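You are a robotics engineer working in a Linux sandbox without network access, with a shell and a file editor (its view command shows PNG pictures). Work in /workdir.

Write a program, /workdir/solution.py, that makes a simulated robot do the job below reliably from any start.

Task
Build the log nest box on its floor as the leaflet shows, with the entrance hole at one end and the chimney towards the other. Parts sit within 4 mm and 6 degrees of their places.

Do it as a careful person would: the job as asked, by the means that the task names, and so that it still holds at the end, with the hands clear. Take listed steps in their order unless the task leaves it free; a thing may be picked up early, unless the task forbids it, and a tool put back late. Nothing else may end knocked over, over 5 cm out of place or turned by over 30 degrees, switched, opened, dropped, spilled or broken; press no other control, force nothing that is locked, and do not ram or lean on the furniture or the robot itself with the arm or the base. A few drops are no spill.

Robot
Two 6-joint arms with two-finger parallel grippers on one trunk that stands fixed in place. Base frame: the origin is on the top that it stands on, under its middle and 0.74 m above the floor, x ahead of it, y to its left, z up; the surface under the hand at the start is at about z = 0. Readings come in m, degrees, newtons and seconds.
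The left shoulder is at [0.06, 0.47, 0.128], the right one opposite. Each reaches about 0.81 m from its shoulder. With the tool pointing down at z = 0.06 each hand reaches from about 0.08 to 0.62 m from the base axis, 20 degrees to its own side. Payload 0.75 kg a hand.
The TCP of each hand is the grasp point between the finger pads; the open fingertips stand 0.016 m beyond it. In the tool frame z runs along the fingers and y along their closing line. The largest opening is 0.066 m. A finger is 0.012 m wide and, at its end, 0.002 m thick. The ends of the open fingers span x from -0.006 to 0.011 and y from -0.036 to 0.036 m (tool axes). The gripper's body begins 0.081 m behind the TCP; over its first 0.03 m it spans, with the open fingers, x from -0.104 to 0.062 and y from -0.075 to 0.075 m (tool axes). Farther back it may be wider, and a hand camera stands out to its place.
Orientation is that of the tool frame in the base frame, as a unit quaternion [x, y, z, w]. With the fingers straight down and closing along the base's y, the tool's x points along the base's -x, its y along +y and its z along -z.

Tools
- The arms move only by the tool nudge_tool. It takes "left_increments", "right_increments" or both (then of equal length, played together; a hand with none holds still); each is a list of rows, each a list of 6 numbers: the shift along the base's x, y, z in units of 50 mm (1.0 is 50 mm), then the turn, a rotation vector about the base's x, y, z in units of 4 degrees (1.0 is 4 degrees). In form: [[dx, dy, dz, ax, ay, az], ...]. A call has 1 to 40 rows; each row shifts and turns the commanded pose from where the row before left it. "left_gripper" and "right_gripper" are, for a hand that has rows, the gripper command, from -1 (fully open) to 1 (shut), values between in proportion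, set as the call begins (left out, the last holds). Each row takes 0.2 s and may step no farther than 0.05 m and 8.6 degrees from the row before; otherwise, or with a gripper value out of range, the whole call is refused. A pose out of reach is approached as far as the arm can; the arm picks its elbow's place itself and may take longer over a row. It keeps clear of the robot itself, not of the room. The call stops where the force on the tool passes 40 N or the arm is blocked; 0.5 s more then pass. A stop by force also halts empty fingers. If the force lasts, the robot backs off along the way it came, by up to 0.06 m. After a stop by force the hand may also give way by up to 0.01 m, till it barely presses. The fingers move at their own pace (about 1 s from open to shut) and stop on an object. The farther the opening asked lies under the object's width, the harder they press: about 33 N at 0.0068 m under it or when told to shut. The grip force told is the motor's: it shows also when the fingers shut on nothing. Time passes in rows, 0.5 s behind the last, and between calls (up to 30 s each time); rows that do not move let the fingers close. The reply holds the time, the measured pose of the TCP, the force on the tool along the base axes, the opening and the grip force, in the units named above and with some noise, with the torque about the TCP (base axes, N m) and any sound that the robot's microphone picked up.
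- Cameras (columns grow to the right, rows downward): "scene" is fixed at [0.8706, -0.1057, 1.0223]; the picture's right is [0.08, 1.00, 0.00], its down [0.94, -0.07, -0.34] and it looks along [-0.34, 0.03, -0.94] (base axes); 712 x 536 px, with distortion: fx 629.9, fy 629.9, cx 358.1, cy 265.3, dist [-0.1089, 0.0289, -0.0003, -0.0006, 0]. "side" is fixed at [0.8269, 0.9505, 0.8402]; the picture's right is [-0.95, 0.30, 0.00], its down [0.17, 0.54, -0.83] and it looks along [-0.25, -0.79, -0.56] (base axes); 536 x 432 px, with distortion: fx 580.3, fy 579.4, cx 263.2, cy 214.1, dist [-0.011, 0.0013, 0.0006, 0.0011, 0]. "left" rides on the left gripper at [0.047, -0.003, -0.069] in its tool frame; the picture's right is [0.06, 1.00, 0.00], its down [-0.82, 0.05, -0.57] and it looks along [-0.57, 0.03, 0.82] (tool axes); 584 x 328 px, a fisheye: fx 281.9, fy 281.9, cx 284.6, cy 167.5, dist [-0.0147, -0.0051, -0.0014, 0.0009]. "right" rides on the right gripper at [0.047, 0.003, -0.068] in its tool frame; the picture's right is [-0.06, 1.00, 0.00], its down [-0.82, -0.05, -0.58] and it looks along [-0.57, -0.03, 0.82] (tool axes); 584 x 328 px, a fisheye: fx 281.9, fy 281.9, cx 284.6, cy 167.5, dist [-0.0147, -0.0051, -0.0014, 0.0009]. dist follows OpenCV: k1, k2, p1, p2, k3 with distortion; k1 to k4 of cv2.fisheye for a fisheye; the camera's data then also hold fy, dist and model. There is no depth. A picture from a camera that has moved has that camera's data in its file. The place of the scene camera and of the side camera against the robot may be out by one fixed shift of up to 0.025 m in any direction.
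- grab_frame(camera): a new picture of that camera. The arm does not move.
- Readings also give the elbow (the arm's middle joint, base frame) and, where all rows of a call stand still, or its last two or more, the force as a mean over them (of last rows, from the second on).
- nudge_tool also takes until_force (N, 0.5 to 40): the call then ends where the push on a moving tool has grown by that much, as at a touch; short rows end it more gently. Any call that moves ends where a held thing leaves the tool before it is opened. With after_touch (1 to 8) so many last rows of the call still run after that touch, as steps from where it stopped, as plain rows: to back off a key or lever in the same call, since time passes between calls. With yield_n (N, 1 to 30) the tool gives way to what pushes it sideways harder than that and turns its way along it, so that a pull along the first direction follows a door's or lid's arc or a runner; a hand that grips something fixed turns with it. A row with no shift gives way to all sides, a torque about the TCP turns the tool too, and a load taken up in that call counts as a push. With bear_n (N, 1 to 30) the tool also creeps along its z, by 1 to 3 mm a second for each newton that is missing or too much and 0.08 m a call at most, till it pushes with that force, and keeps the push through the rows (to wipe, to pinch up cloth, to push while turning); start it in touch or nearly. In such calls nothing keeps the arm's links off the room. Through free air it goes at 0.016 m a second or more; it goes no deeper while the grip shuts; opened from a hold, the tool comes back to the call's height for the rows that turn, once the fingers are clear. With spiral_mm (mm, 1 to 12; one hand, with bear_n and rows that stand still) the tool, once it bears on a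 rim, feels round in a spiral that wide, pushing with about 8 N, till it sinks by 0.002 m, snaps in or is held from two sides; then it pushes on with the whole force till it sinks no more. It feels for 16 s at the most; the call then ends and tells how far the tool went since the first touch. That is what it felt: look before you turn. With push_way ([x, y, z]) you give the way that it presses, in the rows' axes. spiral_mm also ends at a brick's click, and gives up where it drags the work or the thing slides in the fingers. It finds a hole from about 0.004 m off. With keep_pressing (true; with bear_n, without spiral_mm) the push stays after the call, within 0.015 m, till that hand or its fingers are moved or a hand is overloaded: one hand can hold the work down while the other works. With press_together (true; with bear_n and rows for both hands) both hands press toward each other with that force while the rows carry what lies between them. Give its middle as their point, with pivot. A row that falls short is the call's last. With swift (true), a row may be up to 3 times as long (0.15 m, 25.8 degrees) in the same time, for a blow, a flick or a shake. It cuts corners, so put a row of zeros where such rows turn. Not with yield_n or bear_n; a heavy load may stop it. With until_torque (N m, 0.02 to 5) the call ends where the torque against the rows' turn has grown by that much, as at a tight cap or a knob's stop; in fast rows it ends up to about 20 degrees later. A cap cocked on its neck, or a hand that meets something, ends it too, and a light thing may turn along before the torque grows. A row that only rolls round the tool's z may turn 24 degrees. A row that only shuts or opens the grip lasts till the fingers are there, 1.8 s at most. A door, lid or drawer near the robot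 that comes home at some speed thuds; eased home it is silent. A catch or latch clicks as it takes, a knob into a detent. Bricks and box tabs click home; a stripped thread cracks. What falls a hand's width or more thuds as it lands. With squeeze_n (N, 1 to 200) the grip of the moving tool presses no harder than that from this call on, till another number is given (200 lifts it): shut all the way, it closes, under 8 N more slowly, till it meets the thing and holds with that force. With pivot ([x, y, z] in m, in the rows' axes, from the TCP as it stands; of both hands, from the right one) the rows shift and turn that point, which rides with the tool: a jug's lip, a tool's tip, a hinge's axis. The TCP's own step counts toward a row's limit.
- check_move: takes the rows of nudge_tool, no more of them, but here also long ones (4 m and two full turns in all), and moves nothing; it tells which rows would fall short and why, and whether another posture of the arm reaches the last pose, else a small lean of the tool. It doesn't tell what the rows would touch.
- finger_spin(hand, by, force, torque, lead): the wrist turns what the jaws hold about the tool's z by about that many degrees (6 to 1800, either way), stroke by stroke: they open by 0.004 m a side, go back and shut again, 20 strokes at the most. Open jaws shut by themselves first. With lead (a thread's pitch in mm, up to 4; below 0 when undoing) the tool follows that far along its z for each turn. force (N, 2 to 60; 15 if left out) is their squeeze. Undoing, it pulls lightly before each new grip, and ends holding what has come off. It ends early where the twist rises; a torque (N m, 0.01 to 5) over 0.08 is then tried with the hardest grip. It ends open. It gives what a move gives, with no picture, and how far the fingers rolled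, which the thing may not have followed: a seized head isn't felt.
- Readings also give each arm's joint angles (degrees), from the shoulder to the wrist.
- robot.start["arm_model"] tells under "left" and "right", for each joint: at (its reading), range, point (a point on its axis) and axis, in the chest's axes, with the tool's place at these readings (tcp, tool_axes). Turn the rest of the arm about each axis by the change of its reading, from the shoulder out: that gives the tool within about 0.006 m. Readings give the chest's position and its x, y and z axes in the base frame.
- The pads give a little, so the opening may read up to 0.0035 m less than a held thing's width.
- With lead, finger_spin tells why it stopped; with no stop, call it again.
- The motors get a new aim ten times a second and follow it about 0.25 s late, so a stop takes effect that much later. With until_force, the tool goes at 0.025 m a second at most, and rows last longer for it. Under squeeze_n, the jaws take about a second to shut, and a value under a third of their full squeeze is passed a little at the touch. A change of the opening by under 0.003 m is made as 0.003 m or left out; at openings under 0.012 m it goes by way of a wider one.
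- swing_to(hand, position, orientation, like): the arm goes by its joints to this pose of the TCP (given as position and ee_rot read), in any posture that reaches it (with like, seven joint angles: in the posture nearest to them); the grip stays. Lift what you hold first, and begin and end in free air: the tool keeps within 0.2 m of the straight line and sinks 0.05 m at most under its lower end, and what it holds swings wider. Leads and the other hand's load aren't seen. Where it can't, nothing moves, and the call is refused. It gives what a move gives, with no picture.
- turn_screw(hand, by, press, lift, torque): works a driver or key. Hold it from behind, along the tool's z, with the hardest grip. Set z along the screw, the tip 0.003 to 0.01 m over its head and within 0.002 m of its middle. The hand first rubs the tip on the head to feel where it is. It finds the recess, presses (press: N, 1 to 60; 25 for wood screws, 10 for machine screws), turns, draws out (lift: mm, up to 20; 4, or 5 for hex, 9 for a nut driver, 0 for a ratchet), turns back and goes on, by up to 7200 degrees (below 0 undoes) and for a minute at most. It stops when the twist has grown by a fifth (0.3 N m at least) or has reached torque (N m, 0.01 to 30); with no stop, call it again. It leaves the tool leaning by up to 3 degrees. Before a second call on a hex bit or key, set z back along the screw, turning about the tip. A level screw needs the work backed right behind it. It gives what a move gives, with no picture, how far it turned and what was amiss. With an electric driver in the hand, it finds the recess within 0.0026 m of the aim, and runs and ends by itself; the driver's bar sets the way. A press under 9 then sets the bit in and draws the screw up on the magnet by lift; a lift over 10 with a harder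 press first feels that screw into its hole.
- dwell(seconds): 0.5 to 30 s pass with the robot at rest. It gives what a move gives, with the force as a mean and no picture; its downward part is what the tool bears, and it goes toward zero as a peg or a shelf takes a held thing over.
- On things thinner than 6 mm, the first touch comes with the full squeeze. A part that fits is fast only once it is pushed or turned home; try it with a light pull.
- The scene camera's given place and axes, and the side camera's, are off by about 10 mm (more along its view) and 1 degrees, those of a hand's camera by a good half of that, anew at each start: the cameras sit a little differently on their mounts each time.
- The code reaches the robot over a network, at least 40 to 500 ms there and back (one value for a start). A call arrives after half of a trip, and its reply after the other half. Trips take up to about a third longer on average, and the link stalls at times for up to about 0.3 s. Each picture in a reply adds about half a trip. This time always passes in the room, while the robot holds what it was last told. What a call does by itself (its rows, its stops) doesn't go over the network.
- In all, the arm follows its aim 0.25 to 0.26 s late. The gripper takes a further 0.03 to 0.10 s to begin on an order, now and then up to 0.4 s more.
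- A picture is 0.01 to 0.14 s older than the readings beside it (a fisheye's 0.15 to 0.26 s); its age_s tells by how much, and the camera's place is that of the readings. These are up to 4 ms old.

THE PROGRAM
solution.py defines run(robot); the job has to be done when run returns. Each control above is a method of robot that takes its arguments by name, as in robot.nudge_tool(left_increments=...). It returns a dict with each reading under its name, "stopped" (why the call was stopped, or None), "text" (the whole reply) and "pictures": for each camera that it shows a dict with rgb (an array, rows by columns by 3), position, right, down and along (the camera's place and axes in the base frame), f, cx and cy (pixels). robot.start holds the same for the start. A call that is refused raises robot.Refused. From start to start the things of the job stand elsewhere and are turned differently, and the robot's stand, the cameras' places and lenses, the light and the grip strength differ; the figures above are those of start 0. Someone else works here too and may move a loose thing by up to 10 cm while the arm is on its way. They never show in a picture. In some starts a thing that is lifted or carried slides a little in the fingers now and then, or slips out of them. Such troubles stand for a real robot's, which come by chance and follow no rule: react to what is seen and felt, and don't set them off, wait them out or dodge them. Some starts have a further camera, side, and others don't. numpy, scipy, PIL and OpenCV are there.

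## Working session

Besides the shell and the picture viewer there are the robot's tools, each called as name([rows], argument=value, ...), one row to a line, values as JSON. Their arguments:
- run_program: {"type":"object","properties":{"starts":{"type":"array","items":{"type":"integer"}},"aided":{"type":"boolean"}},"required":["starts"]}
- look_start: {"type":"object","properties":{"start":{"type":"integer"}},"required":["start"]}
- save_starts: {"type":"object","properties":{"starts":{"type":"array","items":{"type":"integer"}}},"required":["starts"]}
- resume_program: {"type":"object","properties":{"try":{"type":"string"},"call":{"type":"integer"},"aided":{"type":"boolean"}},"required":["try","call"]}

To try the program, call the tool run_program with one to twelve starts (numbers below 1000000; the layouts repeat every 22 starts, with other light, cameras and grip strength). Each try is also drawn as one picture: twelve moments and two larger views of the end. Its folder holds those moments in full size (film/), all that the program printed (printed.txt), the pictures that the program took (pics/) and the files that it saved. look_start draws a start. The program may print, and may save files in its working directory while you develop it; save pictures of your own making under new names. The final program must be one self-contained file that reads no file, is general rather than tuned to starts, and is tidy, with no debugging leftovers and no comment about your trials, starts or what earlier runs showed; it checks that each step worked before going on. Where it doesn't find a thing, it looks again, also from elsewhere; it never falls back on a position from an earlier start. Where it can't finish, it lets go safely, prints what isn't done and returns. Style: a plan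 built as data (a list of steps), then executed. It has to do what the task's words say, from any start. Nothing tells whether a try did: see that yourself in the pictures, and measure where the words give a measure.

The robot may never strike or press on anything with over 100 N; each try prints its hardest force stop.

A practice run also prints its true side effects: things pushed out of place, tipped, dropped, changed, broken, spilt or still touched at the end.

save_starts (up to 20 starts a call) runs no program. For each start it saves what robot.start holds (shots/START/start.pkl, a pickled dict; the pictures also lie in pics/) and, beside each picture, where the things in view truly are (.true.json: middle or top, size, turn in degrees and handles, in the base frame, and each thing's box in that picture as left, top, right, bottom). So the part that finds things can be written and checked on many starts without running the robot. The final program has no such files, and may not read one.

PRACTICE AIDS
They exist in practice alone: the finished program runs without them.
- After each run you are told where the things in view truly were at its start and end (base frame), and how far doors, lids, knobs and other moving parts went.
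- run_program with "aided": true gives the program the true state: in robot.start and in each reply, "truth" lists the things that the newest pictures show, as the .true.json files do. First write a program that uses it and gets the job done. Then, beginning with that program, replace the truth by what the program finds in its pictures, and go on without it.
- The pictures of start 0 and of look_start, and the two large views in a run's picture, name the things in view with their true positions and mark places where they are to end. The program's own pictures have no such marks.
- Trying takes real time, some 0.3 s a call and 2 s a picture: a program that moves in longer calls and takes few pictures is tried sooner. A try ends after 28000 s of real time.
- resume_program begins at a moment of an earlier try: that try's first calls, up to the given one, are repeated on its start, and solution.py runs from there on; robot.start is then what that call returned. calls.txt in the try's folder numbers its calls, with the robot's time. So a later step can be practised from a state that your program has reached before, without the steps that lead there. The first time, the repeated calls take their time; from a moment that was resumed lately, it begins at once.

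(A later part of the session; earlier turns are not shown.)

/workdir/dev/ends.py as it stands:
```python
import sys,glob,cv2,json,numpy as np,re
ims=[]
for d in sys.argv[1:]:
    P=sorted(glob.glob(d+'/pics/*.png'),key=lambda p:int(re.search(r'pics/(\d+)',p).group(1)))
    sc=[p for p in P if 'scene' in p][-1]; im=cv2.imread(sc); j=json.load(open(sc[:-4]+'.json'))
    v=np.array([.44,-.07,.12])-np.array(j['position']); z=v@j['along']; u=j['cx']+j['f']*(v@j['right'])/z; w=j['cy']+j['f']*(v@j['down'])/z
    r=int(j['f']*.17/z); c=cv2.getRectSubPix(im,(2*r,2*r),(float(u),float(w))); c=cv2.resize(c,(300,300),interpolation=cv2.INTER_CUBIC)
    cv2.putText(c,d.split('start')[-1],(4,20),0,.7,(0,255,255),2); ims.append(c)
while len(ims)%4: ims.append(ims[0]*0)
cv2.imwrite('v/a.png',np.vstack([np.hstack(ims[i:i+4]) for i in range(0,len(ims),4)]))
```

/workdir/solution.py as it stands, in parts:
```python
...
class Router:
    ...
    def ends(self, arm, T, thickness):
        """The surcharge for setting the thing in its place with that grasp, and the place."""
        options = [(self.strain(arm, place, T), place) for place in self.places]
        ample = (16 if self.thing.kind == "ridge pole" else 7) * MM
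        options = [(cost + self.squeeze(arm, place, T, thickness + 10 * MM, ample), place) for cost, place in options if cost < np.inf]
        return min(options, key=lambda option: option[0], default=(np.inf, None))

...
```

```bash
cd /workdir; grep "misfit\|STEP\|RUB\|LOWER\|let_go" runs/019_start107/log.txt | cut -c1-130 | sed -n 1,175p
```

```text
[28 105s] === STEP 2 log [-56.   0.  30.]
[47 148s] LOWER log [-1.2  1.4 14.6 -1.2  1.2 13.8] -> [ 0.5 -0.5 -0.7  0.5  0.1 -0.1]
[50 148s] misfit log [ 0.3 -0.2 -0.2] dz 0.2
[50 148s] misfit log [ 0.2 -0.3 -0.2] dz 0.2
[50 148s] > let_go left
[56 153s] === STEP 2 log [56. -0. 30.]
[75 195s] LOWER log [ 1.1  0.4 12.4  1.1  0.  13. ] -> [1.6 0.2 3.5 1.6 0.3 3.5]
[78 195s] misfit log [ 0.5 -0.4  3.7] dz 0.0
[83 204s] RUB log 5 [-1.7  0. ] sank 3.8
[86 204s] misfit log [0.1 0.6 0.1] dz 0.7
[86 204s] misfit log [-0.4  0.8  0.1] dz 0.7
[86 204s] > let_go right
[92 210s] === STEP 3 log [ 0. 56. 42.]
[111 244s] LOWER log [-0.6 -0.9 12.  -0.6 -0.7 11.9] -> [-0.6 -0.7  3.2 -0.6 -0.6  4. ]
[114 244s] misfit log [-1.  -0.7  4.1] dz -0.4
[116 249s] RUB log 2 [1.7 0. ] sank 3.4
[119 249s] misfit log [-1.  -0.9  0.5] dz -0.5
[119 249s] misfit log [-0.8 -0.9  0.5] dz -0.5
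[123 252s] misfit log [-0.9 -0.9  0.3] dz -0.3
[127 256s] misfit log [-0.8 -0.8  0.3] dz -0.1
[127 256s] > let_go right
[133 262s] === STEP 3 log [  0. -56.  42.]
[169 345s] LOWER log [ 0.5 -0.5 11.3  0.5 -1.1 10.3] -> [-0.7  0.2  1.4 -0.7  0.4  0.2]
[172 345s] misfit log [-0.7  0.2  1.2] dz 1.1
[172 345s] misfit log [-0.8  0.2  1.2] dz 1.1
[172 345s] > let_go left
[178 351s] === STEP 4 log [-56.   0.  54.]
[197 392s] LOWER log [-0.   0.8 10.5 -0.   0.6 11. ] -> [0.2 0.1 0.4 0.2 0.6 0.5]
[200 392s] misfit log [ 0.7 -0.3  0.6] dz 0.0
[200 392s] misfit log [ 0.8 -0.7  0.7] dz 0.0
[200 392s] > let_go right
[206 398s] === STEP 4 log [56. -0. 54.]
[224 433s] LOWER log [-0.   0.8 13.7 -0.   0.6 13. ] -> [-0.9 -0.1 -0.7 -0.9  0.4  0.2]
[227 433s] misfit log [-0.7  0.6  0.2] dz -0.0
[227 433s] misfit log [-0.2  1.2  0.2] dz -0.0
[231 438s] misfit log [-0.   0.7  0.1] dz -0.0
[231 438s] > let_go right
[237 444s] === STEP 5 log [ 0. 56. 66.]
[254 474s] LOWER log [ 0.1 -0.6 12.2  0.1 -0.3 11.9] -> [-0.5 -0.8 -0.5 -0.5 -0.9  0.4]
[257 474s] misfit log [-0.9 -1.   0.2] dz -0.4
[257 474s] misfit log [-2.1 -1.1  0.2] dz -0.4
[261 478s] misfit log [-2.  -1.   0.1] dz -0.1
[265 482s] misfit log [-1.8 -0.9  0.1] dz -0.3
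[269 486s] > let_go right
[275 492s] === STEP 5 log [  0. -56.  66.]
[293 523s] LOWER log [-0.1 -1.3 12.1 -0.1 -0.1 11.4] -> [-1.  -1.   3.9 -1.  -0.5  3.8]
[296 523s] misfit log [-1.1 -1.   4.1] dz -0.1
[298 529s] RUB log 2 [1.7 0. ] sank 3.9
[301 529s] misfit log [-1.1 -1.   0.3] dz 0.3
[301 529s] misfit log [-1.4 -0.6  0.3] dz 0.3
[305 532s] misfit log [-0.8  0.5  0.3] dz 0.0
[305 532s] > let_go right
[311 539s] === STEP 6 log [-56.   0.  78.]
[328 570s] LOWER log [ 1.1 -0.8 11.3  1.1 -1.8 11.5] -> [-2.   1.6  5.4 -2.   1.4  5. ]
[331 570s] misfit log [-1.2  2.1  4.6] dz 0.5
[333 575s] RUB log 2 [1.7 0. ] sank 4.5
[336 575s] misfit log [-0.4  2.3  0.3] dz -0.2
[336 575s] misfit log [0.6 2.1 0.3] dz -0.2
[340 579s] misfit log [0.9 2.  0.3] dz -0.1
[344 583s] misfit log [0.5 1.7 0.1] dz -0.2
[348 586s] > let_go right
[354 593s] === STEP 6 log [56. -0. 78.]
[373 630s] LOWER log [ 0.1 -1.3 16.3  0.   0.1 13.5] -> [ 0.6 -0.5  1.6  0.6 -0.3  0.3]
[376 630s] misfit log [ 0.5 -0.1  0.9] dz 1.6
[376 630s] misfit log [ 0.3 -0.2  0.9] dz 1.6
[376 630s] > let_go left
[382 636s] === STEP 7 log [ 0. 56. 90.]
[400 671s] LOWER log [ 0.2 -1.2 11.4  0.2 -0.9 10.9] -> [ 0.1 -0.2 -0.5  0.1 -0.1  0.4]
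[403 671s] misfit log [-0.5 -0.4 -0.2] dz -0.4
[403 671s] misfit log [-0.7 -0.5 -0.2] dz -0.4
[403 671s] > let_go right
[409 678s] === STEP 7 log [  0. -56.  90.]
[428 717s] LOWER log [ 0.4 -0.  14.7  0.3  0.3 13.4] -> [-1.1 -1.8  0.1 -1.1 -1.6 -0.2]
[431 717s] misfit log [-0.7 -2.  -0. ] dz 0.3
[431 717s] misfit log [-1.1 -1.9 -0. ] dz 0.3
[435 721s] misfit log [-1.  -1.4 -0.1] dz 0.1
[439 725s] misfit log [-0.6 -0.3 -0. ] dz 0.2
[439 725s] > let_go right
[445 732s] === STEP 8 entrance gable [-56.   0.  90.]
[467 770s] LOWER entrance gable [-0.6 -0.3 10.  -0.6  0.8 10.7] -> [-0.3 -1.1  0.4 -0.3 -0.6  2. ]
[470 770s] misfit entrance gable [-0.4 -1.2  1. ] dz -1.7
[470 770s] misfit entrance gable [-0.3 -1.4  1. ] dz -1.7
[474 774s] misfit entrance gable [-0.7 -1.2  0.9] dz -1.3
[478 777s] misfit entrance gable [-0.1 -0.4  0.7] dz -1.5
[478 777s] > let_go left
[484 783s] === STEP 8 plain gable [56.  0. 90.]
[502 814s] LOWER plain gable [-2.6  0.5 14.3 -2.6  0.9 10.8] -> [-0.5 -1.   0.6 -0.5 -0.9  0.1]
[505 814s] misfit plain gable [ 0.5 -0.   0.5] dz -0.2
[505 814s] misfit plain gable [ 0.9 -0.1  0.2] dz 0.1
[505 814s] > let_go right
[511 821s] === STEP 9 ridge pole [  0.    0.  157.5]
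[554 915s] LOWER ridge pole [ 0.1 -0.6 14.8  0.   0.7 11.2] -> [-0.2  0.5  1.9 -0.2  0.5 -0.2]
[557 915s] misfit ridge pole [-0.5  0.4  1.4] dz -17.4
[569 935s] RUB ridge pole 12 [-2.5  1.8] sank 3.2
[572 935s] misfit ridge pole [-1.3 -4.5 -1.5] dz -14.2
[581 952s] LOWER ridge pole [-0.7 -0.8 13.7 -0.7  1.4 12.5] -> [ 0.4  0.1 -4.4  0.4 -0.1 -3.2]
[584 952s] misfit ridge pole [-0.9 -0.2 -2.7] dz -3.0
[585 957s] LOWER ridge pole [ 0.   0.4  4.8 -0.  -0.4  7.8] -> [-0.3  0.4 -1.4 -0.4  0.   2.1]
[588 957s] misfit ridge pole [-1.8 -0.2  2.1] dz -4.9
[588 957s] misfit ridge pole [-1.7 -3.3  1.9] dz -5.2
[592 962s] misfit ridge pole [-1.7 -2.5  1.1] dz -4.3
[596 967s] misfit ridge pole [-1.1 -1.1  1.1] dz -4.2
[600 972s] > let_go right
[606 980s] === STEP 10 roof [  0.    0.  105.3]
[643 1071s] LOWER roof [-2.4 -1.6 22.  -2.5  0.3 17.6] -> [-0.2  1.2  0.2 -0.2  1.  -1.3]
[646 1071s] misfit roof [-0.7  0.5 -0.5] dz 1.5
[646 1071s] misfit roof [ 0.2 -0.5 -0.5] dz 1.5
[646 1071s] > let_go right
[652 1079s] === STEP 11 chimney [ 40.2   0.  216.6]
[675 1140s] LOWER chimney [-0.8 -1.2  9.7 -0.8  0.5  9.9] -> [-1.  -0.3  7.7 -1.  -0.5  8.8]
[678 1140s] misfit chimney [-1.1 -0.4  8.1] dz -0.2
[679 1145s] RUB chimney 1 [0. 0.] sank 14.9
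[682 1145s] misfit chimney [-0.5  0.8 -6.7] dz 0.1
[683 1150s] LOWER chimney [-0.   0.   4.5 -0.  -0.   4. ] -> [ 0.2 -0.9  1.1  0.2 -0.8 -0.1]
[686 1150s] misfit chimney [-0.4  0.6  1.7] dz 0.3
[686 1150s] misfit chimney [-0.1  1.6  1.7] dz 0.3
[686 1150s] > let_go left
[694 1172s] misfit log [ 0.4 -2.2  0. ] dz -0.0
[694 1172s] misfit log [-1.4 -2.1  0. ] dz -0.0
[694 1172s] misfit log [-0.4 -1.8  0. ] dz -0.0
```

```bash
cd /workdir
cp solution.py dev/sol_019.py
```

```text
(no output)
```

run_program(starts=[111,112,113,114,115,116,117,118,119,120,121])

```text
start 111: the program ran to its end; ended at 1146 s after 712 calls; force stops 0; side effects: none; picture: runs/020_start111/film.png
truly, at the start (base frame, m): nest box floor middle [0.44, -0.07, 0.027], turned 90.0 degrees; notched log middle [0.572, -0.215, 0.024], turned 180.0 degrees; notched log middle [0.572, -0.268, 0.024], turned 180.0 degrees; notched log middle [0.572, -0.321, 0.024], turned 180.0 degrees; notched log middle [0.609, -0.388, 0.024], turned 177.0 degrees; notched log middle [0.572, -0.427, 0.024], turned 180.0 degrees; notched log middle [0.572, -0.48, 0.024], turned 180.0 degrees; notched log middle [0.455, -0.295, 0.024], turned 90.0 degrees; notched log middle [0.415, -0.327, 0.024], turned -91.0 degrees; notched log middle [0.64, -0.07, 0.024], turned 90.0 degrees; notched log middle [0.585, -0.07, 0.024], turned 90.0 degrees; notched log middle [0.64, 0.13, 0.024], turned 90.0 degrees; notched log middle [0.43, 0.067, 0.024], turned 180.0 degrees; entrance gable middle [0.553, 0.275, 0.05], turned -92.0 degrees; plain gable middle [0.35, -0.295, 0.05], turned 90.0 degrees; ridge pole middle [0.43, 0.122, 0.02], turned 90.0 degrees
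truly, at the end (base frame, m): nest box floor middle [0.44, -0.07, 0.027], turned 90.0 degrees; notched log middle [0.441, -0.126, 0.054], turned -180.0 degrees; notched log middle [0.385, -0.07, 0.066], turned -90.0 degrees; notched log middle [0.441, -0.014, 0.078], turned 0.0 degrees; notched log middle [0.498, -0.07, 0.09], turned -90.0 degrees; notched log middle [0.386, -0.07, 0.09], turned -90.0 degrees; notched log middle [0.442, -0.126, 0.101], turned -180.0 degrees; notched log middle [0.497, -0.07, 0.066], turned 90.0 degrees; notched log middle [0.442, -0.126, 0.078], turned -180.0 degrees; notched log middle [0.441, -0.013, 0.054], turned -180.0 degrees; notched log middle [0.385, -0.07, 0.042], turned 90.0 degrees; notched log middle [0.441, -0.014, 0.101], turned 0.0 degrees; notched log middle [0.497, -0.07, 0.042], turned 90.0 degrees; entrance gable middle [0.497, -0.071, 0.14], turned -90.0 degrees; plain gable middle [0.385, -0.07, 0.14], turned 90.0 degrees; ridge pole middle [0.441, -0.07, 0.169], turned -90.0 degrees
The nest box is built. No part is seen more than 2.6 mm beside its place.

start 112: the program ran to its end; ended at 1291 s after 653 calls; force stops 0; side effects: none; picture: runs/020_start112/film.png
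truly, at the start (base frame, m): nest box floor middle [0.428, -0.069, 0.027], turned 179.0 degrees; notched log middle [0.572, -0.215, 0.024], turned -180.0 degrees; notched log middle [0.572, -0.268, 0.024], turned -180.0 degrees; notched log middle [0.572, -0.321, 0.024], turned -180.0 degrees; notched log middle [0.572, -0.374, 0.024], turned -180.0 degrees; notched log middle [0.572, -0.427, 0.024], turned -180.0 degrees; notched log middle [0.572, -0.48, 0.024], turned -180.0 degrees; notched log middle [0.455, -0.295, 0.024], turned 90.0 degrees; notched log middle [0.403, -0.295, 0.024], turned 90.0 degrees; notched log middle [0.64, -0.07, 0.024], turned 90.0 degrees; notched log middle [0.585, -0.07, 0.024], turned 90.0 degrees; notched log middle [0.64, 0.13, 0.024], turned 90.0 degrees; notched log middle [0.43, 0.067, 0.024], turned -180.0 degrees; entrance gable middle [0.585, 0.13, 0.05], turned 90.0 degrees; plain gable middle [0.35, -0.295, 0.05], turned 90.0 degrees; ridge pole middle [0.43, 0.122, 0.02], turned 90.0 degrees
truly, at the end (base frame, m): nest box floor middle [0.429, -0.068, 0.027], turned 179.0 degrees; notched log middle [0.373, -0.067, 0.054], turned -91.0 degrees; notched log middle [0.374, -0.066, 0.078], turned -91.0 degrees; notched log middle [0.486, -0.068, 0.078], turned -91.0 degrees; notched log middle [0.429, -0.123, 0.09], turned 180.0 degrees; notched log middle [0.43, -0.011, 0.09], turned 180.0 degrees; notched log middle [0.374, -0.067, 0.101], turned -91.0 degrees; notched log middle [0.43, -0.011, 0.066], turned 179.0 degrees; notched log middle [0.429, -0.123, 0.066], turned -1.0 degrees; notched log middle [0.485, -0.069, 0.054], turned 89.0 degrees; notched log middle [0.43, -0.012, 0.042], turned 179.0 degrees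; notched log middle [0.486, -0.068, 0.101], turned 89.0 degrees; notched log middle [0.428, -0.124, 0.042], turned 179.0 degrees; entrance gable middle [0.43, -0.124, 0.14], turned 179.0 degrees; plain gable middle [0.431, -0.012, 0.14], turned -1.0 degrees; ridge pole middle [0.43, -0.07, 0.169], turned -1.0 degrees
The nest box is built. No part is seen more than 2.5 mm beside its place.

start 113: the program ran to its end; ended at 1007 s after 622 calls; force stops 0; side effects: none; picture: runs/020_start113/film.png
truly, at the start (base frame, m): nest box floor middle [0.439, -0.069, 0.027], turned 91.0 degrees; notched log middle [0.574, -0.211, 0.024], turned -179.0 degrees; notched log middle [0.575, -0.264, 0.024], turned -179.0 degrees; notched log middle [0.576, -0.317, 0.024], turned -179.0 degrees; notched log middle [0.577, -0.37, 0.024], turned -179.0 degrees; notched log middle [0.578, -0.423, 0.024], turned -179.0 degrees; notched log middle [0.579, -0.476, 0.024], turned -179.0 degrees; notched log middle [0.458, -0.294, 0.024], turned 91.0 degrees; notched log middle [0.406, -0.295, 0.024], turned 91.0 degrees; notched log middle [0.639, -0.065, 0.024], turned 91.0 degrees; notched log middle [0.584, -0.066, 0.024], turned 91.0 degrees; notched log middle [0.635, 0.135, 0.024], turned 91.0 degrees; notched log middle [0.426, 0.068, 0.024], turned -179.0 degrees; entrance gable middle [0.564, 0.312, 0.05], turned -77.0 degrees; plain gable middle [0.3, -0.36, 0.046], turned -151.0 degrees; ridge pole middle [0.425, 0.123, 0.02], turned 91.0 degrees
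truly, at the end (base frame, m): nest box floor middle [0.439, -0.069, 0.027], turned 91.0 degrees; notched log middle [0.441, -0.124, 0.054], turned -179.0 degrees; notched log middle [0.441, -0.124, 0.078], turned -179.0 degrees; notched log middle [0.496, -0.067, 0.09], turned -89.0 degrees; notched log middle [0.384, -0.069, 0.09], turned -89.0 degrees; notched log middle [0.441, -0.124, 0.101], turned -179.0 degrees; notched log middle [0.439, -0.012, 0.101], turned -179.0 degrees; notched log middle [0.496, -0.067, 0.066], turned -89.0 degrees; notched log middle [0.384, -0.07, 0.066], turned 91.0 degrees; notched log middle [0.439, -0.012, 0.054], turned -179.0 degrees; notched log middle [0.384, -0.07, 0.042], turned 91.0 degrees; notched log middle [0.439, -0.012, 0.078], turned -179.0 degrees; notched log middle [0.496, -0.068, 0.042], turned 91.0 degrees; entrance gable middle [0.496, -0.067, 0.14], turned -89.0 degrees; plain gable middle [0.384, -0.068, 0.14], turned -89.0 degrees; ridge pole middle [0.441, -0.068, 0.169], turned -89.0 degrees
The nest box is built. No part is seen more than 1.4 mm beside its place.

start 114: the program ran to its end; ended at 3092 s after 1382 calls; force stops 0; side effects: none; picture: runs/020_start114/film.png
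truly, at the start (base frame, m): nest box floor middle [0.44, -0.07, 0.027], turned 90.0 degrees; notched log middle [0.572, -0.215, 0.024], turned -180.0 degrees; notched log middle [0.572, -0.268, 0.024], turned -180.0 degrees; notched log middle [0.572, -0.321, 0.024], turned -180.0 degrees; notched log middle [0.572, -0.374, 0.024], turned -180.0 degrees; notched log middle [0.572, -0.427, 0.024], turned -180.0 degrees; notched log middle [0.572, -0.48, 0.024], turned -180.0 degrees; notched log middle [0.446, -0.284, 0.024], turned -92.0 degrees; notched log middle [0.403, -0.295, 0.024], turned 90.0 degrees; notched log middle [0.64, -0.07, 0.024], turned 90.0 degrees; notched log middle [0.585, -0.07, 0.024], turned 90.0 degrees; notched log middle [0.64, 0.13, 0.024], turned 90.0 degrees; notched log middle [0.43, 0.067, 0.024], turned -180.0 degrees; entrance gable middle [0.57, 0.152, 0.05], turned -76.0 degrees; plain gable middle [0.35, -0.295, 0.05], turned 90.0 degrees; ridge pole middle [0.43, 0.122, 0.02], turned 90.0 degrees
truly, at the end (base frame, m): nest box floor middle [0.44, -0.07, 0.027], turned 90.0 degrees; notched log middle [0.44, -0.125, 0.054], turned 180.0 degrees; notched log middle [0.44, -0.126, 0.078], turned -180.0 degrees; notched log middle [0.497, -0.069, 0.09], turned -90.0 degrees; notched log middle [0.385, -0.07, 0.09], turned -90.0 degrees; notched log middle [0.441, -0.126, 0.101], turned -180.0 degrees; notched log middle [0.441, -0.014, 0.101], turned 0.0 degrees; notched log middle [0.496, -0.07, 0.066], turned 90.0 degrees; notched log middle [0.384, -0.069, 0.066], turned -90.0 degrees; notched log middle [0.44, -0.013, 0.054], turned 180.0 degrees; notched log middle [0.385, -0.07, 0.042], turned 90.0 degrees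; notched log middle [0.441, -0.014, 0.078], turned -180.0 degrees; notched log middle [0.496, -0.07, 0.042], turned 90.0 degrees; entrance gable middle [0.497, -0.07, 0.14], turned -90.0 degrees; plain gable middle [0.385, -0.071, 0.14], turned 90.0 degrees; ridge pole middle [0.441, -0.071, 0.169], turned -90.0 degrees
The nest box is built. No part is seen more than 2.1 mm beside its place.

start 115: the program ran to its end; ended at 1197 s after 739 calls; force stops 0; side effects: none; picture: runs/020_start115/film.png
truly, at the start (base frame, m): nest box floor middle [0.44, -0.07, 0.027], turned 90.0 degrees; notched log middle [0.572, -0.215, 0.024], turned 180.0 degrees; notched log middle [0.572, -0.268, 0.024], turned 180.0 degrees; notched log middle [0.572, -0.321, 0.024], turned 180.0 degrees; notched log middle [0.572, -0.374, 0.024], turned 180.0 degrees; notched log middle [0.506, -0.424, 0.024], turned -180.0 degrees; notched log middle [0.572, -0.48, 0.024], turned 180.0 degrees; notched log middle [0.455, -0.295, 0.024], turned 90.0 degrees; notched log middle [0.403, -0.295, 0.024], turned 90.0 degrees; notched log middle [0.64, -0.07, 0.024], turned 90.0 degrees; notched log middle [0.585, -0.07, 0.024], turned 90.0 degrees; notched log middle [0.64, 0.13, 0.024], turned 90.0 degrees; notched log middle [0.441, 0.065, 0.024], turned 174.0 degrees; entrance gable middle [0.558, 0.153, 0.05], turned -85.0 degrees; plain gable middle [0.35, -0.295, 0.05], turned 90.0 degrees; ridge pole middle [0.43, 0.122, 0.02], turned 90.0 degrees
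truly, at the end (base frame, m): nest box floor middle [0.44, -0.07, 0.027], turned 90.0 degrees; notched log middle [0.439, -0.127, 0.054], turned -180.0 degrees; notched log middle [0.439, -0.127, 0.078], turned -180.0 degrees; notched log middle [0.439, -0.015, 0.078], turned 0.0 degrees; notched log middle [0.384, -0.071, 0.09], turned -90.0 degrees; notched log middle [0.44, -0.127, 0.101], turned 180.0 degrees; notched log middle [0.44, -0.014, 0.101], turned 180.0 degrees; notched log middle [0.495, -0.071, 0.066], turned -90.0 degrees; notched log middle [0.383, -0.071, 0.066], turned 90.0 degrees; notched log middle [0.439, -0.015, 0.054], turned -180.0 degrees; notched log middle [0.384, -0.071, 0.042], turned 90.0 degrees; notched log middle [0.496, -0.071, 0.09], turned 90.0 degrees; notched log middle [0.496, -0.071, 0.042], turned 90.0 degrees; entrance gable middle [0.496, -0.07, 0.14], turned -90.0 degrees; plain gable middle [0.384, -0.07, 0.14], turned 90.0 degrees; ridge pole middle [0.44, -0.071, 0.169], turned -90.0 degrees
The nest box is built. No part is seen more than 3.2 mm beside its place.

start 116: the program ran to its end; ended at 1302 s after 637 calls; force stops 0; side effects: none; picture: runs/020_start116/film.png
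truly, at the start (base frame, m): nest box floor middle [0.435, -0.077, 0.027], turned 91.0 degrees; notched log middle [0.57, -0.22, 0.024], turned -179.0 degrees; notched log middle [0.571, -0.273, 0.024], turned -179.0 degrees; notched log middle [0.571, -0.326, 0.024], turned -179.0 degrees; notched log middle [0.593, -0.379, 0.024], turned -167.0 degrees; notched log middle [0.573, -0.432, 0.024], turned -179.0 degrees; notched log middle [0.565, -0.476, 0.024], turned -179.0 degrees; notched log middle [0.454, -0.302, 0.024], turned 91.0 degrees; notched log middle [0.402, -0.303, 0.024], turned 91.0 degrees; notched log middle [0.635, -0.074, 0.024], turned 91.0 degrees; notched log middle [0.58, -0.075, 0.024], turned 91.0 degrees; notched log middle [0.632, 0.126, 0.024], turned 91.0 degrees; notched log middle [0.423, 0.059, 0.024], turned -179.0 degrees; entrance gable middle [0.577, 0.125, 0.05], turned 91.0 degrees; plain gable middle [0.331, -0.352, 0.05], turned -88.0 degrees; ridge pole middle [0.422, 0.114, 0.02], turned 91.0 degrees
truly, at the end (base frame, m): nest box floor middle [0.435, -0.077, 0.027], turned 91.0 degrees; notched log middle [0.437, -0.133, 0.054], turned -179.0 degrees; notched log middle [0.437, -0.133, 0.078], turned -179.0 degrees; notched log middle [0.492, -0.077, 0.09], turned -89.0 degrees; notched log middle [0.38, -0.079, 0.09], turned -89.0 degrees; notched log middle [0.437, -0.134, 0.101], turned -179.0 degrees; notched log middle [0.435, -0.022, 0.101], turned -179.0 degrees; notched log middle [0.492, -0.076, 0.066], turned -89.0 degrees; notched log middle [0.38, -0.079, 0.066], turned 91.0 degrees; notched log middle [0.435, -0.021, 0.054], turned -179.0 degrees; notched log middle [0.38, -0.078, 0.042], turned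 91.0 degrees; notched log middle [0.436, -0.022, 0.078], turned -179.0 degrees; notched log middle [0.492, -0.076, 0.042], turned 91.0 degrees; entrance gable middle [0.492, -0.077, 0.14], turned 91.0 degrees; plain gable middle [0.38, -0.08, 0.14], turned -89.0 degrees; ridge pole middle [0.435, -0.078, 0.169], turned -89.0 degrees
The nest box is built. No part is seen more than 1.9 mm beside its place.

start 117: the program ran to its end; ended at 490 s after 236 calls; force stops 0; side effects: none; picture: runs/020_start117/film.png
truly, at the start (base frame, m): nest box floor middle [0.44, -0.07, 0.027], turned 90.0 degrees; notched log middle [0.572, -0.215, 0.024], turned -180.0 degrees; notched log middle [0.572, -0.268, 0.024], turned -180.0 degrees; notched log middle [0.572, -0.321, 0.024], turned -180.0 degrees; notched log middle [0.572, -0.374, 0.024], turned -180.0 degrees; notched log middle [0.572, -0.427, 0.024], turned -180.0 degrees; notched log middle [0.572, -0.48, 0.024], turned -180.0 degrees; notched log middle [0.455, -0.295, 0.024], turned 90.0 degrees; notched log middle [0.403, -0.295, 0.024], turned 90.0 degrees; notched log middle [0.659, -0.099, 0.024], turned 87.0 degrees; notched log middle [0.585, -0.07, 0.024], turned 90.0 degrees; notched log middle [0.64, 0.13, 0.024], turned 90.0 degrees; notched log middle [0.43, 0.067, 0.024], turned -180.0 degrees; entrance gable middle [0.585, 0.13, 0.05], turned 90.0 degrees; plain gable middle [0.35, -0.295, 0.05], turned 90.0 degrees; ridge pole middle [0.43, 0.122, 0.02], turned 90.0 degrees
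truly, at the end (base frame, m): nest box floor middle [0.44, -0.069, 0.027], turned 90.0 degrees; notched log middle [0.572, -0.215, 0.024], turned -180.0 degrees; notched log middle [0.572, -0.268, 0.024], turned -180.0 degrees; notched log middle [0.572, -0.321, 0.024], turned -180.0 degrees; notched log middle [0.572, -0.374, 0.024], turned -180.0 degrees; notched log middle [0.572, -0.427, 0.024], turned -180.0 degrees; notched log middle [0.572, -0.48, 0.024], turned -180.0 degrees; notched log middle [0.455, -0.295, 0.024], turned 90.0 degrees; notched log middle [0.403, -0.295, 0.024], turned 90.0 degrees; notched log middle [0.659, -0.099, 0.024], turned 87.0 degrees; notched log middle [0.411, -0.651, 0.012], turned 31.0 degrees; notched log middle [0.64, 0.13, 0.024], turned 90.0 degrees; notched log middle [0.496, -0.069, 0.042], turned -90.0 degrees; entrance gable middle [0.585, 0.13, 0.05], turned 90.0 degrees; plain gable middle [0.35, -0.295, 0.05], turned 90.0 degrees; ridge pole middle [0.43, 0.122, 0.02], turned 90.0 degrees

start 118: the program ran to its end; ended at 1106 s after 664 calls; force stops 0; side effects: none; picture: runs/020_start118/film.png
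truly, at the start (base frame, m): nest box floor middle [0.44, -0.07, 0.027], turned 90.0 degrees; notched log middle [0.572, -0.215, 0.024], turned -180.0 degrees; notched log middle [0.572, -0.268, 0.024], turned -180.0 degrees; notched log middle [0.572, -0.321, 0.024], turned -180.0 degrees; notched log middle [0.572, -0.374, 0.024], turned -180.0 degrees; notched log middle [0.558, -0.411, 0.024], turned -1.0 degrees; notched log middle [0.607, -0.455, 0.024], turned 178.0 degrees; notched log middle [0.462, -0.276, 0.024], turned 90.0 degrees; notched log middle [0.403, -0.295, 0.024], turned 90.0 degrees; notched log middle [0.64, -0.07, 0.024], turned 90.0 degrees; notched log middle [0.585, -0.07, 0.024], turned 90.0 degrees; notched log middle [0.64, 0.13, 0.024], turned 90.0 degrees; notched log middle [0.43, 0.067, 0.024], turned -180.0 degrees; entrance gable middle [0.585, 0.13, 0.05], turned 90.0 degrees; plain gable middle [0.35, -0.295, 0.05], turned 90.0 degrees; ridge pole middle [0.43, 0.122, 0.02], turned 90.0 degrees
truly, at the end (base frame, m): nest box floor middle [0.44, -0.07, 0.027], turned 90.0 degrees; notched log middle [0.441, -0.126, 0.054], turned -180.0 degrees; notched log middle [0.441, -0.126, 0.078], turned -180.0 degrees; notched log middle [0.44, -0.014, 0.078], turned 0.0 degrees; notched log middle [0.496, -0.07, 0.09], turned 90.0 degrees; notched log middle [0.385, -0.07, 0.09], turned -90.0 degrees; notched log middle [0.441, -0.126, 0.101], turned 180.0 degrees; notched log middle [0.497, -0.07, 0.066], turned 90.0 degrees; notched log middle [0.385, -0.07, 0.066], turned 90.0 degrees; notched log middle [0.44, -0.014, 0.054], turned -180.0 degrees; notched log middle [0.385, -0.07, 0.042], turned 90.0 degrees; notched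 log middle [0.44, -0.014, 0.101], turned 180.0 degrees; notched log middle [0.497, -0.07, 0.042], turned 90.0 degrees; entrance gable middle [0.496, -0.07, 0.14], turned 90.0 degrees; plain gable middle [0.384, -0.069, 0.14], turned 90.0 degrees; ridge pole middle [0.439, -0.069, 0.169], turned -90.0 degrees
The nest box is built. No part is seen more than 1.7 mm beside its place.

start 119: the program ran to its end; ended at 1185 s after 652 calls; force stops 0; side effects: none; picture: runs/020_start119/film.png
truly, at the start (base frame, m): nest box floor middle [0.44, -0.07, 0.027], turned 90.0 degrees; notched log middle [0.572, -0.215, 0.024], turned -180.0 degrees; notched log middle [0.572, -0.268, 0.024], turned -180.0 degrees; notched log middle [0.572, -0.321, 0.024], turned -180.0 degrees; notched log middle [0.572, -0.374, 0.024], turned -180.0 degrees; notched log middle [0.543, -0.422, 0.024], turned -172.0 degrees; notched log middle [0.572, -0.48, 0.024], turned -180.0 degrees; notched log middle [0.455, -0.295, 0.024], turned 90.0 degrees; notched log middle [0.403, -0.295, 0.024], turned 90.0 degrees; notched log middle [0.64, -0.07, 0.024], turned 90.0 degrees; notched log middle [0.585, -0.07, 0.024], turned 90.0 degrees; notched log middle [0.64, 0.13, 0.024], turned 90.0 degrees; notched log middle [0.43, 0.067, 0.024], turned -180.0 degrees; entrance gable middle [0.585, 0.13, 0.05], turned 90.0 degrees; plain gable middle [0.335, -0.385, 0.05], turned -82.0 degrees; ridge pole middle [0.43, 0.122, 0.02], turned 90.0 degrees
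truly, at the end (base frame, m): nest box floor middle [0.44, -0.07, 0.027], turned 90.0 degrees; notched log middle [0.441, -0.125, 0.054], turned 180.0 degrees; notched log middle [0.441, -0.126, 0.078], turned 179.0 degrees; notched log middle [0.441, -0.013, 0.078], turned 0.0 degrees; notched log middle [0.385, -0.069, 0.09], turned -90.0 degrees; notched log middle [0.44, -0.126, 0.101], turned 180.0 degrees; notched log middle [0.441, -0.014, 0.101], turned 0.0 degrees; notched log middle [0.497, -0.07, 0.066], turned 90.0 degrees; notched log middle [0.385, -0.069, 0.066], turned 90.0 degrees; notched log middle [0.441, -0.013, 0.054], turned 180.0 degrees; notched log middle [0.385, -0.069, 0.042], turned 90.0 degrees; notched log middle [0.497, -0.07, 0.09], turned 90.0 degrees; notched log middle [0.497, -0.07, 0.042], turned 90.0 degrees; entrance gable middle [0.496, -0.07, 0.14], turned 90.0 degrees; plain gable middle [0.385, -0.069, 0.14], turned -90.0 degrees; ridge pole middle [0.44, -0.069, 0.169], turned -91.0 degrees
The nest box is built. No part is seen more than 1.4 mm beside its place.

start 120: the program ran to its end; ended at 1067 s after 653 calls; force stops 0; side effects: none; picture: runs/020_start120/film.png
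truly, at the start (base frame, m): nest box floor middle [0.44, -0.07, 0.027], turned 90.0 degrees; notched log middle [0.572, -0.215, 0.024], turned -180.0 degrees; notched log middle [0.572, -0.268, 0.024], turned -180.0 degrees; notched log middle [0.572, -0.321, 0.024], turned -180.0 degrees; notched log middle [0.572, -0.374, 0.024], turned -180.0 degrees; notched log middle [0.572, -0.427, 0.024], turned -180.0 degrees; notched log middle [0.572, -0.48, 0.024], turned -180.0 degrees; notched log middle [0.455, -0.295, 0.024], turned 90.0 degrees; notched log middle [0.403, -0.295, 0.024], turned 90.0 degrees; notched log middle [0.64, -0.07, 0.024], turned 90.0 degrees; notched log middle [0.585, -0.07, 0.024], turned 90.0 degrees; notched log middle [0.64, 0.13, 0.024], turned 90.0 degrees; notched log middle [0.43, 0.067, 0.024], turned -180.0 degrees; entrance gable middle [0.587, 0.143, 0.05], turned 102.0 degrees; plain gable middle [0.35, -0.295, 0.05], turned 90.0 degrees; ridge pole middle [0.43, 0.122, 0.02], turned 90.0 degrees
truly, at the end (base frame, m): nest box floor middle [0.44, -0.07, 0.027], turned 90.0 degrees; notched log middle [0.442, -0.126, 0.054], turned -180.0 degrees; notched log middle [0.442, -0.126, 0.078], turned 180.0 degrees; notched log middle [0.441, -0.014, 0.078], turned 180.0 degrees; notched log middle [0.498, -0.07, 0.09], turned -90.0 degrees; notched log middle [0.386, -0.07, 0.09], turned -90.0 degrees; notched log middle [0.442, -0.126, 0.101], turned 180.0 degrees; notched log middle [0.498, -0.07, 0.066], turned -90.0 degrees; notched log middle [0.386, -0.07, 0.066], turned 90.0 degrees; notched log middle [0.441, -0.014, 0.054], turned -180.0 degrees; notched log middle [0.385, -0.07, 0.042], turned 90.0 degrees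; notched log middle [0.442, -0.014, 0.101], turned 180.0 degrees; notched log middle [0.497, -0.07, 0.042], turned 90.0 degrees; entrance gable middle [0.498, -0.071, 0.14], turned 90.0 degrees; plain gable middle [0.386, -0.07, 0.14], turned 90.0 degrees; ridge pole middle [0.443, -0.07, 0.169], turned -90.0 degrees
The nest box is built. No part is seen more than 2.9 mm beside its place.

start 121: the program ran to its end; ended at 1509 s after 945 calls; force stops 0; side effects: none; picture: runs/020_start121/film.png
truly, at the start (base frame, m): nest box floor middle [0.417, -0.065, 0.027], turned 1.0 degrees; notched log middle [0.572, -0.215, 0.024], turned 180.0 degrees; notched log middle [0.572, -0.268, 0.024], turned 180.0 degrees; notched log middle [0.572, -0.321, 0.024], turned 180.0 degrees; notched log middle [0.572, -0.374, 0.024], turned 180.0 degrees; notched log middle [0.572, -0.427, 0.024], turned 180.0 degrees; notched log middle [0.572, -0.48, 0.024], turned 180.0 degrees; notched log middle [0.455, -0.295, 0.024], turned 90.0 degrees; notched log middle [0.375, -0.323, 0.024], turned -104.0 degrees; notched log middle [0.64, -0.07, 0.024], turned 90.0 degrees; notched log middle [0.585, -0.07, 0.024], turned 90.0 degrees; notched log middle [0.64, 0.13, 0.024], turned 90.0 degrees; notched log middle [0.43, 0.067, 0.024], turned 180.0 degrees; entrance gable middle [0.585, 0.13, 0.05], turned 90.0 degrees; plain gable middle [0.292, -0.377, 0.038], turned 102.0 degrees; ridge pole middle [0.43, 0.122, 0.02], turned 90.0 degrees
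truly, at the end (base frame, m): nest box floor middle [0.417, -0.065, 0.027], turned 1.0 degrees; notched log middle [0.416, -0.008, 0.042], turned -179.0 degrees; notched log middle [0.419, -0.12, 0.066], turned -179.0 degrees; notched log middle [0.361, -0.066, 0.078], turned -88.0 degrees; notched log middle [0.473, -0.063, 0.078], turned -88.0 degrees; notched log middle [0.419, -0.121, 0.09], turned -178.0 degrees; notched log middle [0.415, -0.009, 0.09], turned -178.0 degrees; notched log middle [0.473, -0.063, 0.054], turned -89.0 degrees; notched log middle [0.416, -0.008, 0.066], turned -179.0 degrees; notched log middle [0.362, -0.065, 0.054], turned 91.0 degrees; notched log middle [0.361, -0.066, 0.101], turned 92.0 degrees; notched log middle [0.473, -0.063, 0.101], turned 92.0 degrees; notched log middle [0.418, -0.12, 0.042], turned -179.0 degrees; entrance gable middle [0.419, -0.121, 0.14], turned -178.0 degrees; plain gable middle [0.415, -0.008, 0.14], turned -178.0 degrees; ridge pole middle [0.417, -0.064, 0.169], turned 2.0 degrees
The nest box is built. No part is seen more than 3.4 mm beside its place.
```

```bash
cd /workdir; for d in runs/020_start*; do echo $d; grep "PRINT\|HOOK\|EXCEPTION" $d/log.txt | cut -c1-170; done; cat runs/020_start117/printed.txt
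```

```text
runs/020_start111
[85 176s] PRINT Stage 3: the log is not where it was.
[287 466s] PRINT Stage 5: the right arm was stopped: stopped in row 5 (right hand): the held thing left the tool; the commanded pose is now the measured one.
[711 1146s] PRINT The nest box is built. No part is seen more than 2.6 mm beside its place.
runs/020_start112
[652 1290s] PRINT The nest box is built. No part is seen more than 2.5 mm beside its place.
runs/020_start113
[621 1006s] PRINT The nest box is built. No part is seen more than 1.4 mm beside its place.
runs/020_start114
[1381 3092s] PRINT The nest box is built. No part is seen more than 2.1 mm beside its place.
runs/020_start115
[273 442s] PRINT Stage 5: the log is not where it was.
[541 844s] PRINT Stage 8: the right arm was stopped: stopped in row 5 (right hand): the held thing left the tool; the commanded pose is now the measured one.
[738 1196s] PRINT The nest box is built. No part is seen more than 3.2 mm beside its place.
runs/020_start116
[33 120s] PRINT Stage 2: the left arm was stopped: stopped in row 7 (left hand): the held thing left the tool; the commanded pose is now the measured one.
[636 1301s] PRINT The nest box is built. No part is seen more than 1.9 mm beside its place.
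runs/020_start117
[82 183s] PRINT Stage 2: the log is no longer held as it was.
[92 207s] PRINT Stage 2: the log is no longer held as it was.
[111 238s] PRINT Stage 2: the log is no longer held as it was.
[121 257s] PRINT Stage 2: the log is no longer held as it was.
[140 288s] PRINT Stage 2: the log is no longer held as it was.
[151 313s] PRINT Stage 2: the log is no longer held as it was.
[172 346s] PRINT Stage 2: the log is no longer held as it was.
[183 370s] PRINT Stage 2: the log is no longer held as it was.
[194 392s] PRINT Stage 2: the log is no longer held as it was.
[205 416s] PRINT Stage 2: the log is no longer held as it was.
[215 438s] PRINT Stage 2: the log is no longer held as it was.
[226 461s] PRINT Stage 2: the log is no longer held as it was.
[235 490s] PRINT Not done: the log of stage 2.
[235 490s] PRINT Not done: the log of stage 3.
[235 490s] PRINT Not done: the log of stage 3.
[235 490s] PRINT Not done: the log of stage 4.
[235 490s] PRINT Not done: the log of stage 4.
[235 490s] PRINT Not done: the log of stage 5.
[235 490s] PRINT Not done: the log of stage 5.
[235 490s] PRINT Not done: the log of stage 6.
[235 490s] PRINT Not done: the log of stage 6.
[235 490s] PRINT Not done: the log of stage 7.
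[235 490s] PRINT Not done: the log of stage 7.
[235 490s] PRINT Not done: the entrance gable of stage 8.
[235 490s] PRINT Not done: the plain gable of stage 8.
[235 490s] PRINT Not done: the ridge pole of stage 9.
[235 490s] PRINT Not done: the roof of stage 10.
[235 490s] PRINT Not done: the chimney of stage 11.
runs/020_start118
[663 1106s] PRINT The nest box is built. No part is seen more than 1.7 mm beside its place.
runs/020_start119
[651 1184s] PRINT The nest box is built. No part is seen more than 1.4 mm beside its place.
runs/020_start120
[652 1067s] PRINT The nest box is built. No part is seen more than 2.9 mm beside its place.
runs/020_start121
[69 172s] PRINT Stage 2: the log is not where it was.
[215 394s] PRINT Stage 5: the way to the log is no longer free.
[625 1015s] PRINT Stage 9: the left arm cannot reach that far.
[679 1104s] PRINT Stage 9: the left arm cannot reach that far.
[743 1196s] PRINT Stage 9: the left arm cannot reach that far.
[815 1304s] PRINT Stage 9: the left arm cannot reach that far.
[944 1508s] PRINT The nest box is built. No part is seen more than 3.4 mm beside its place.
```

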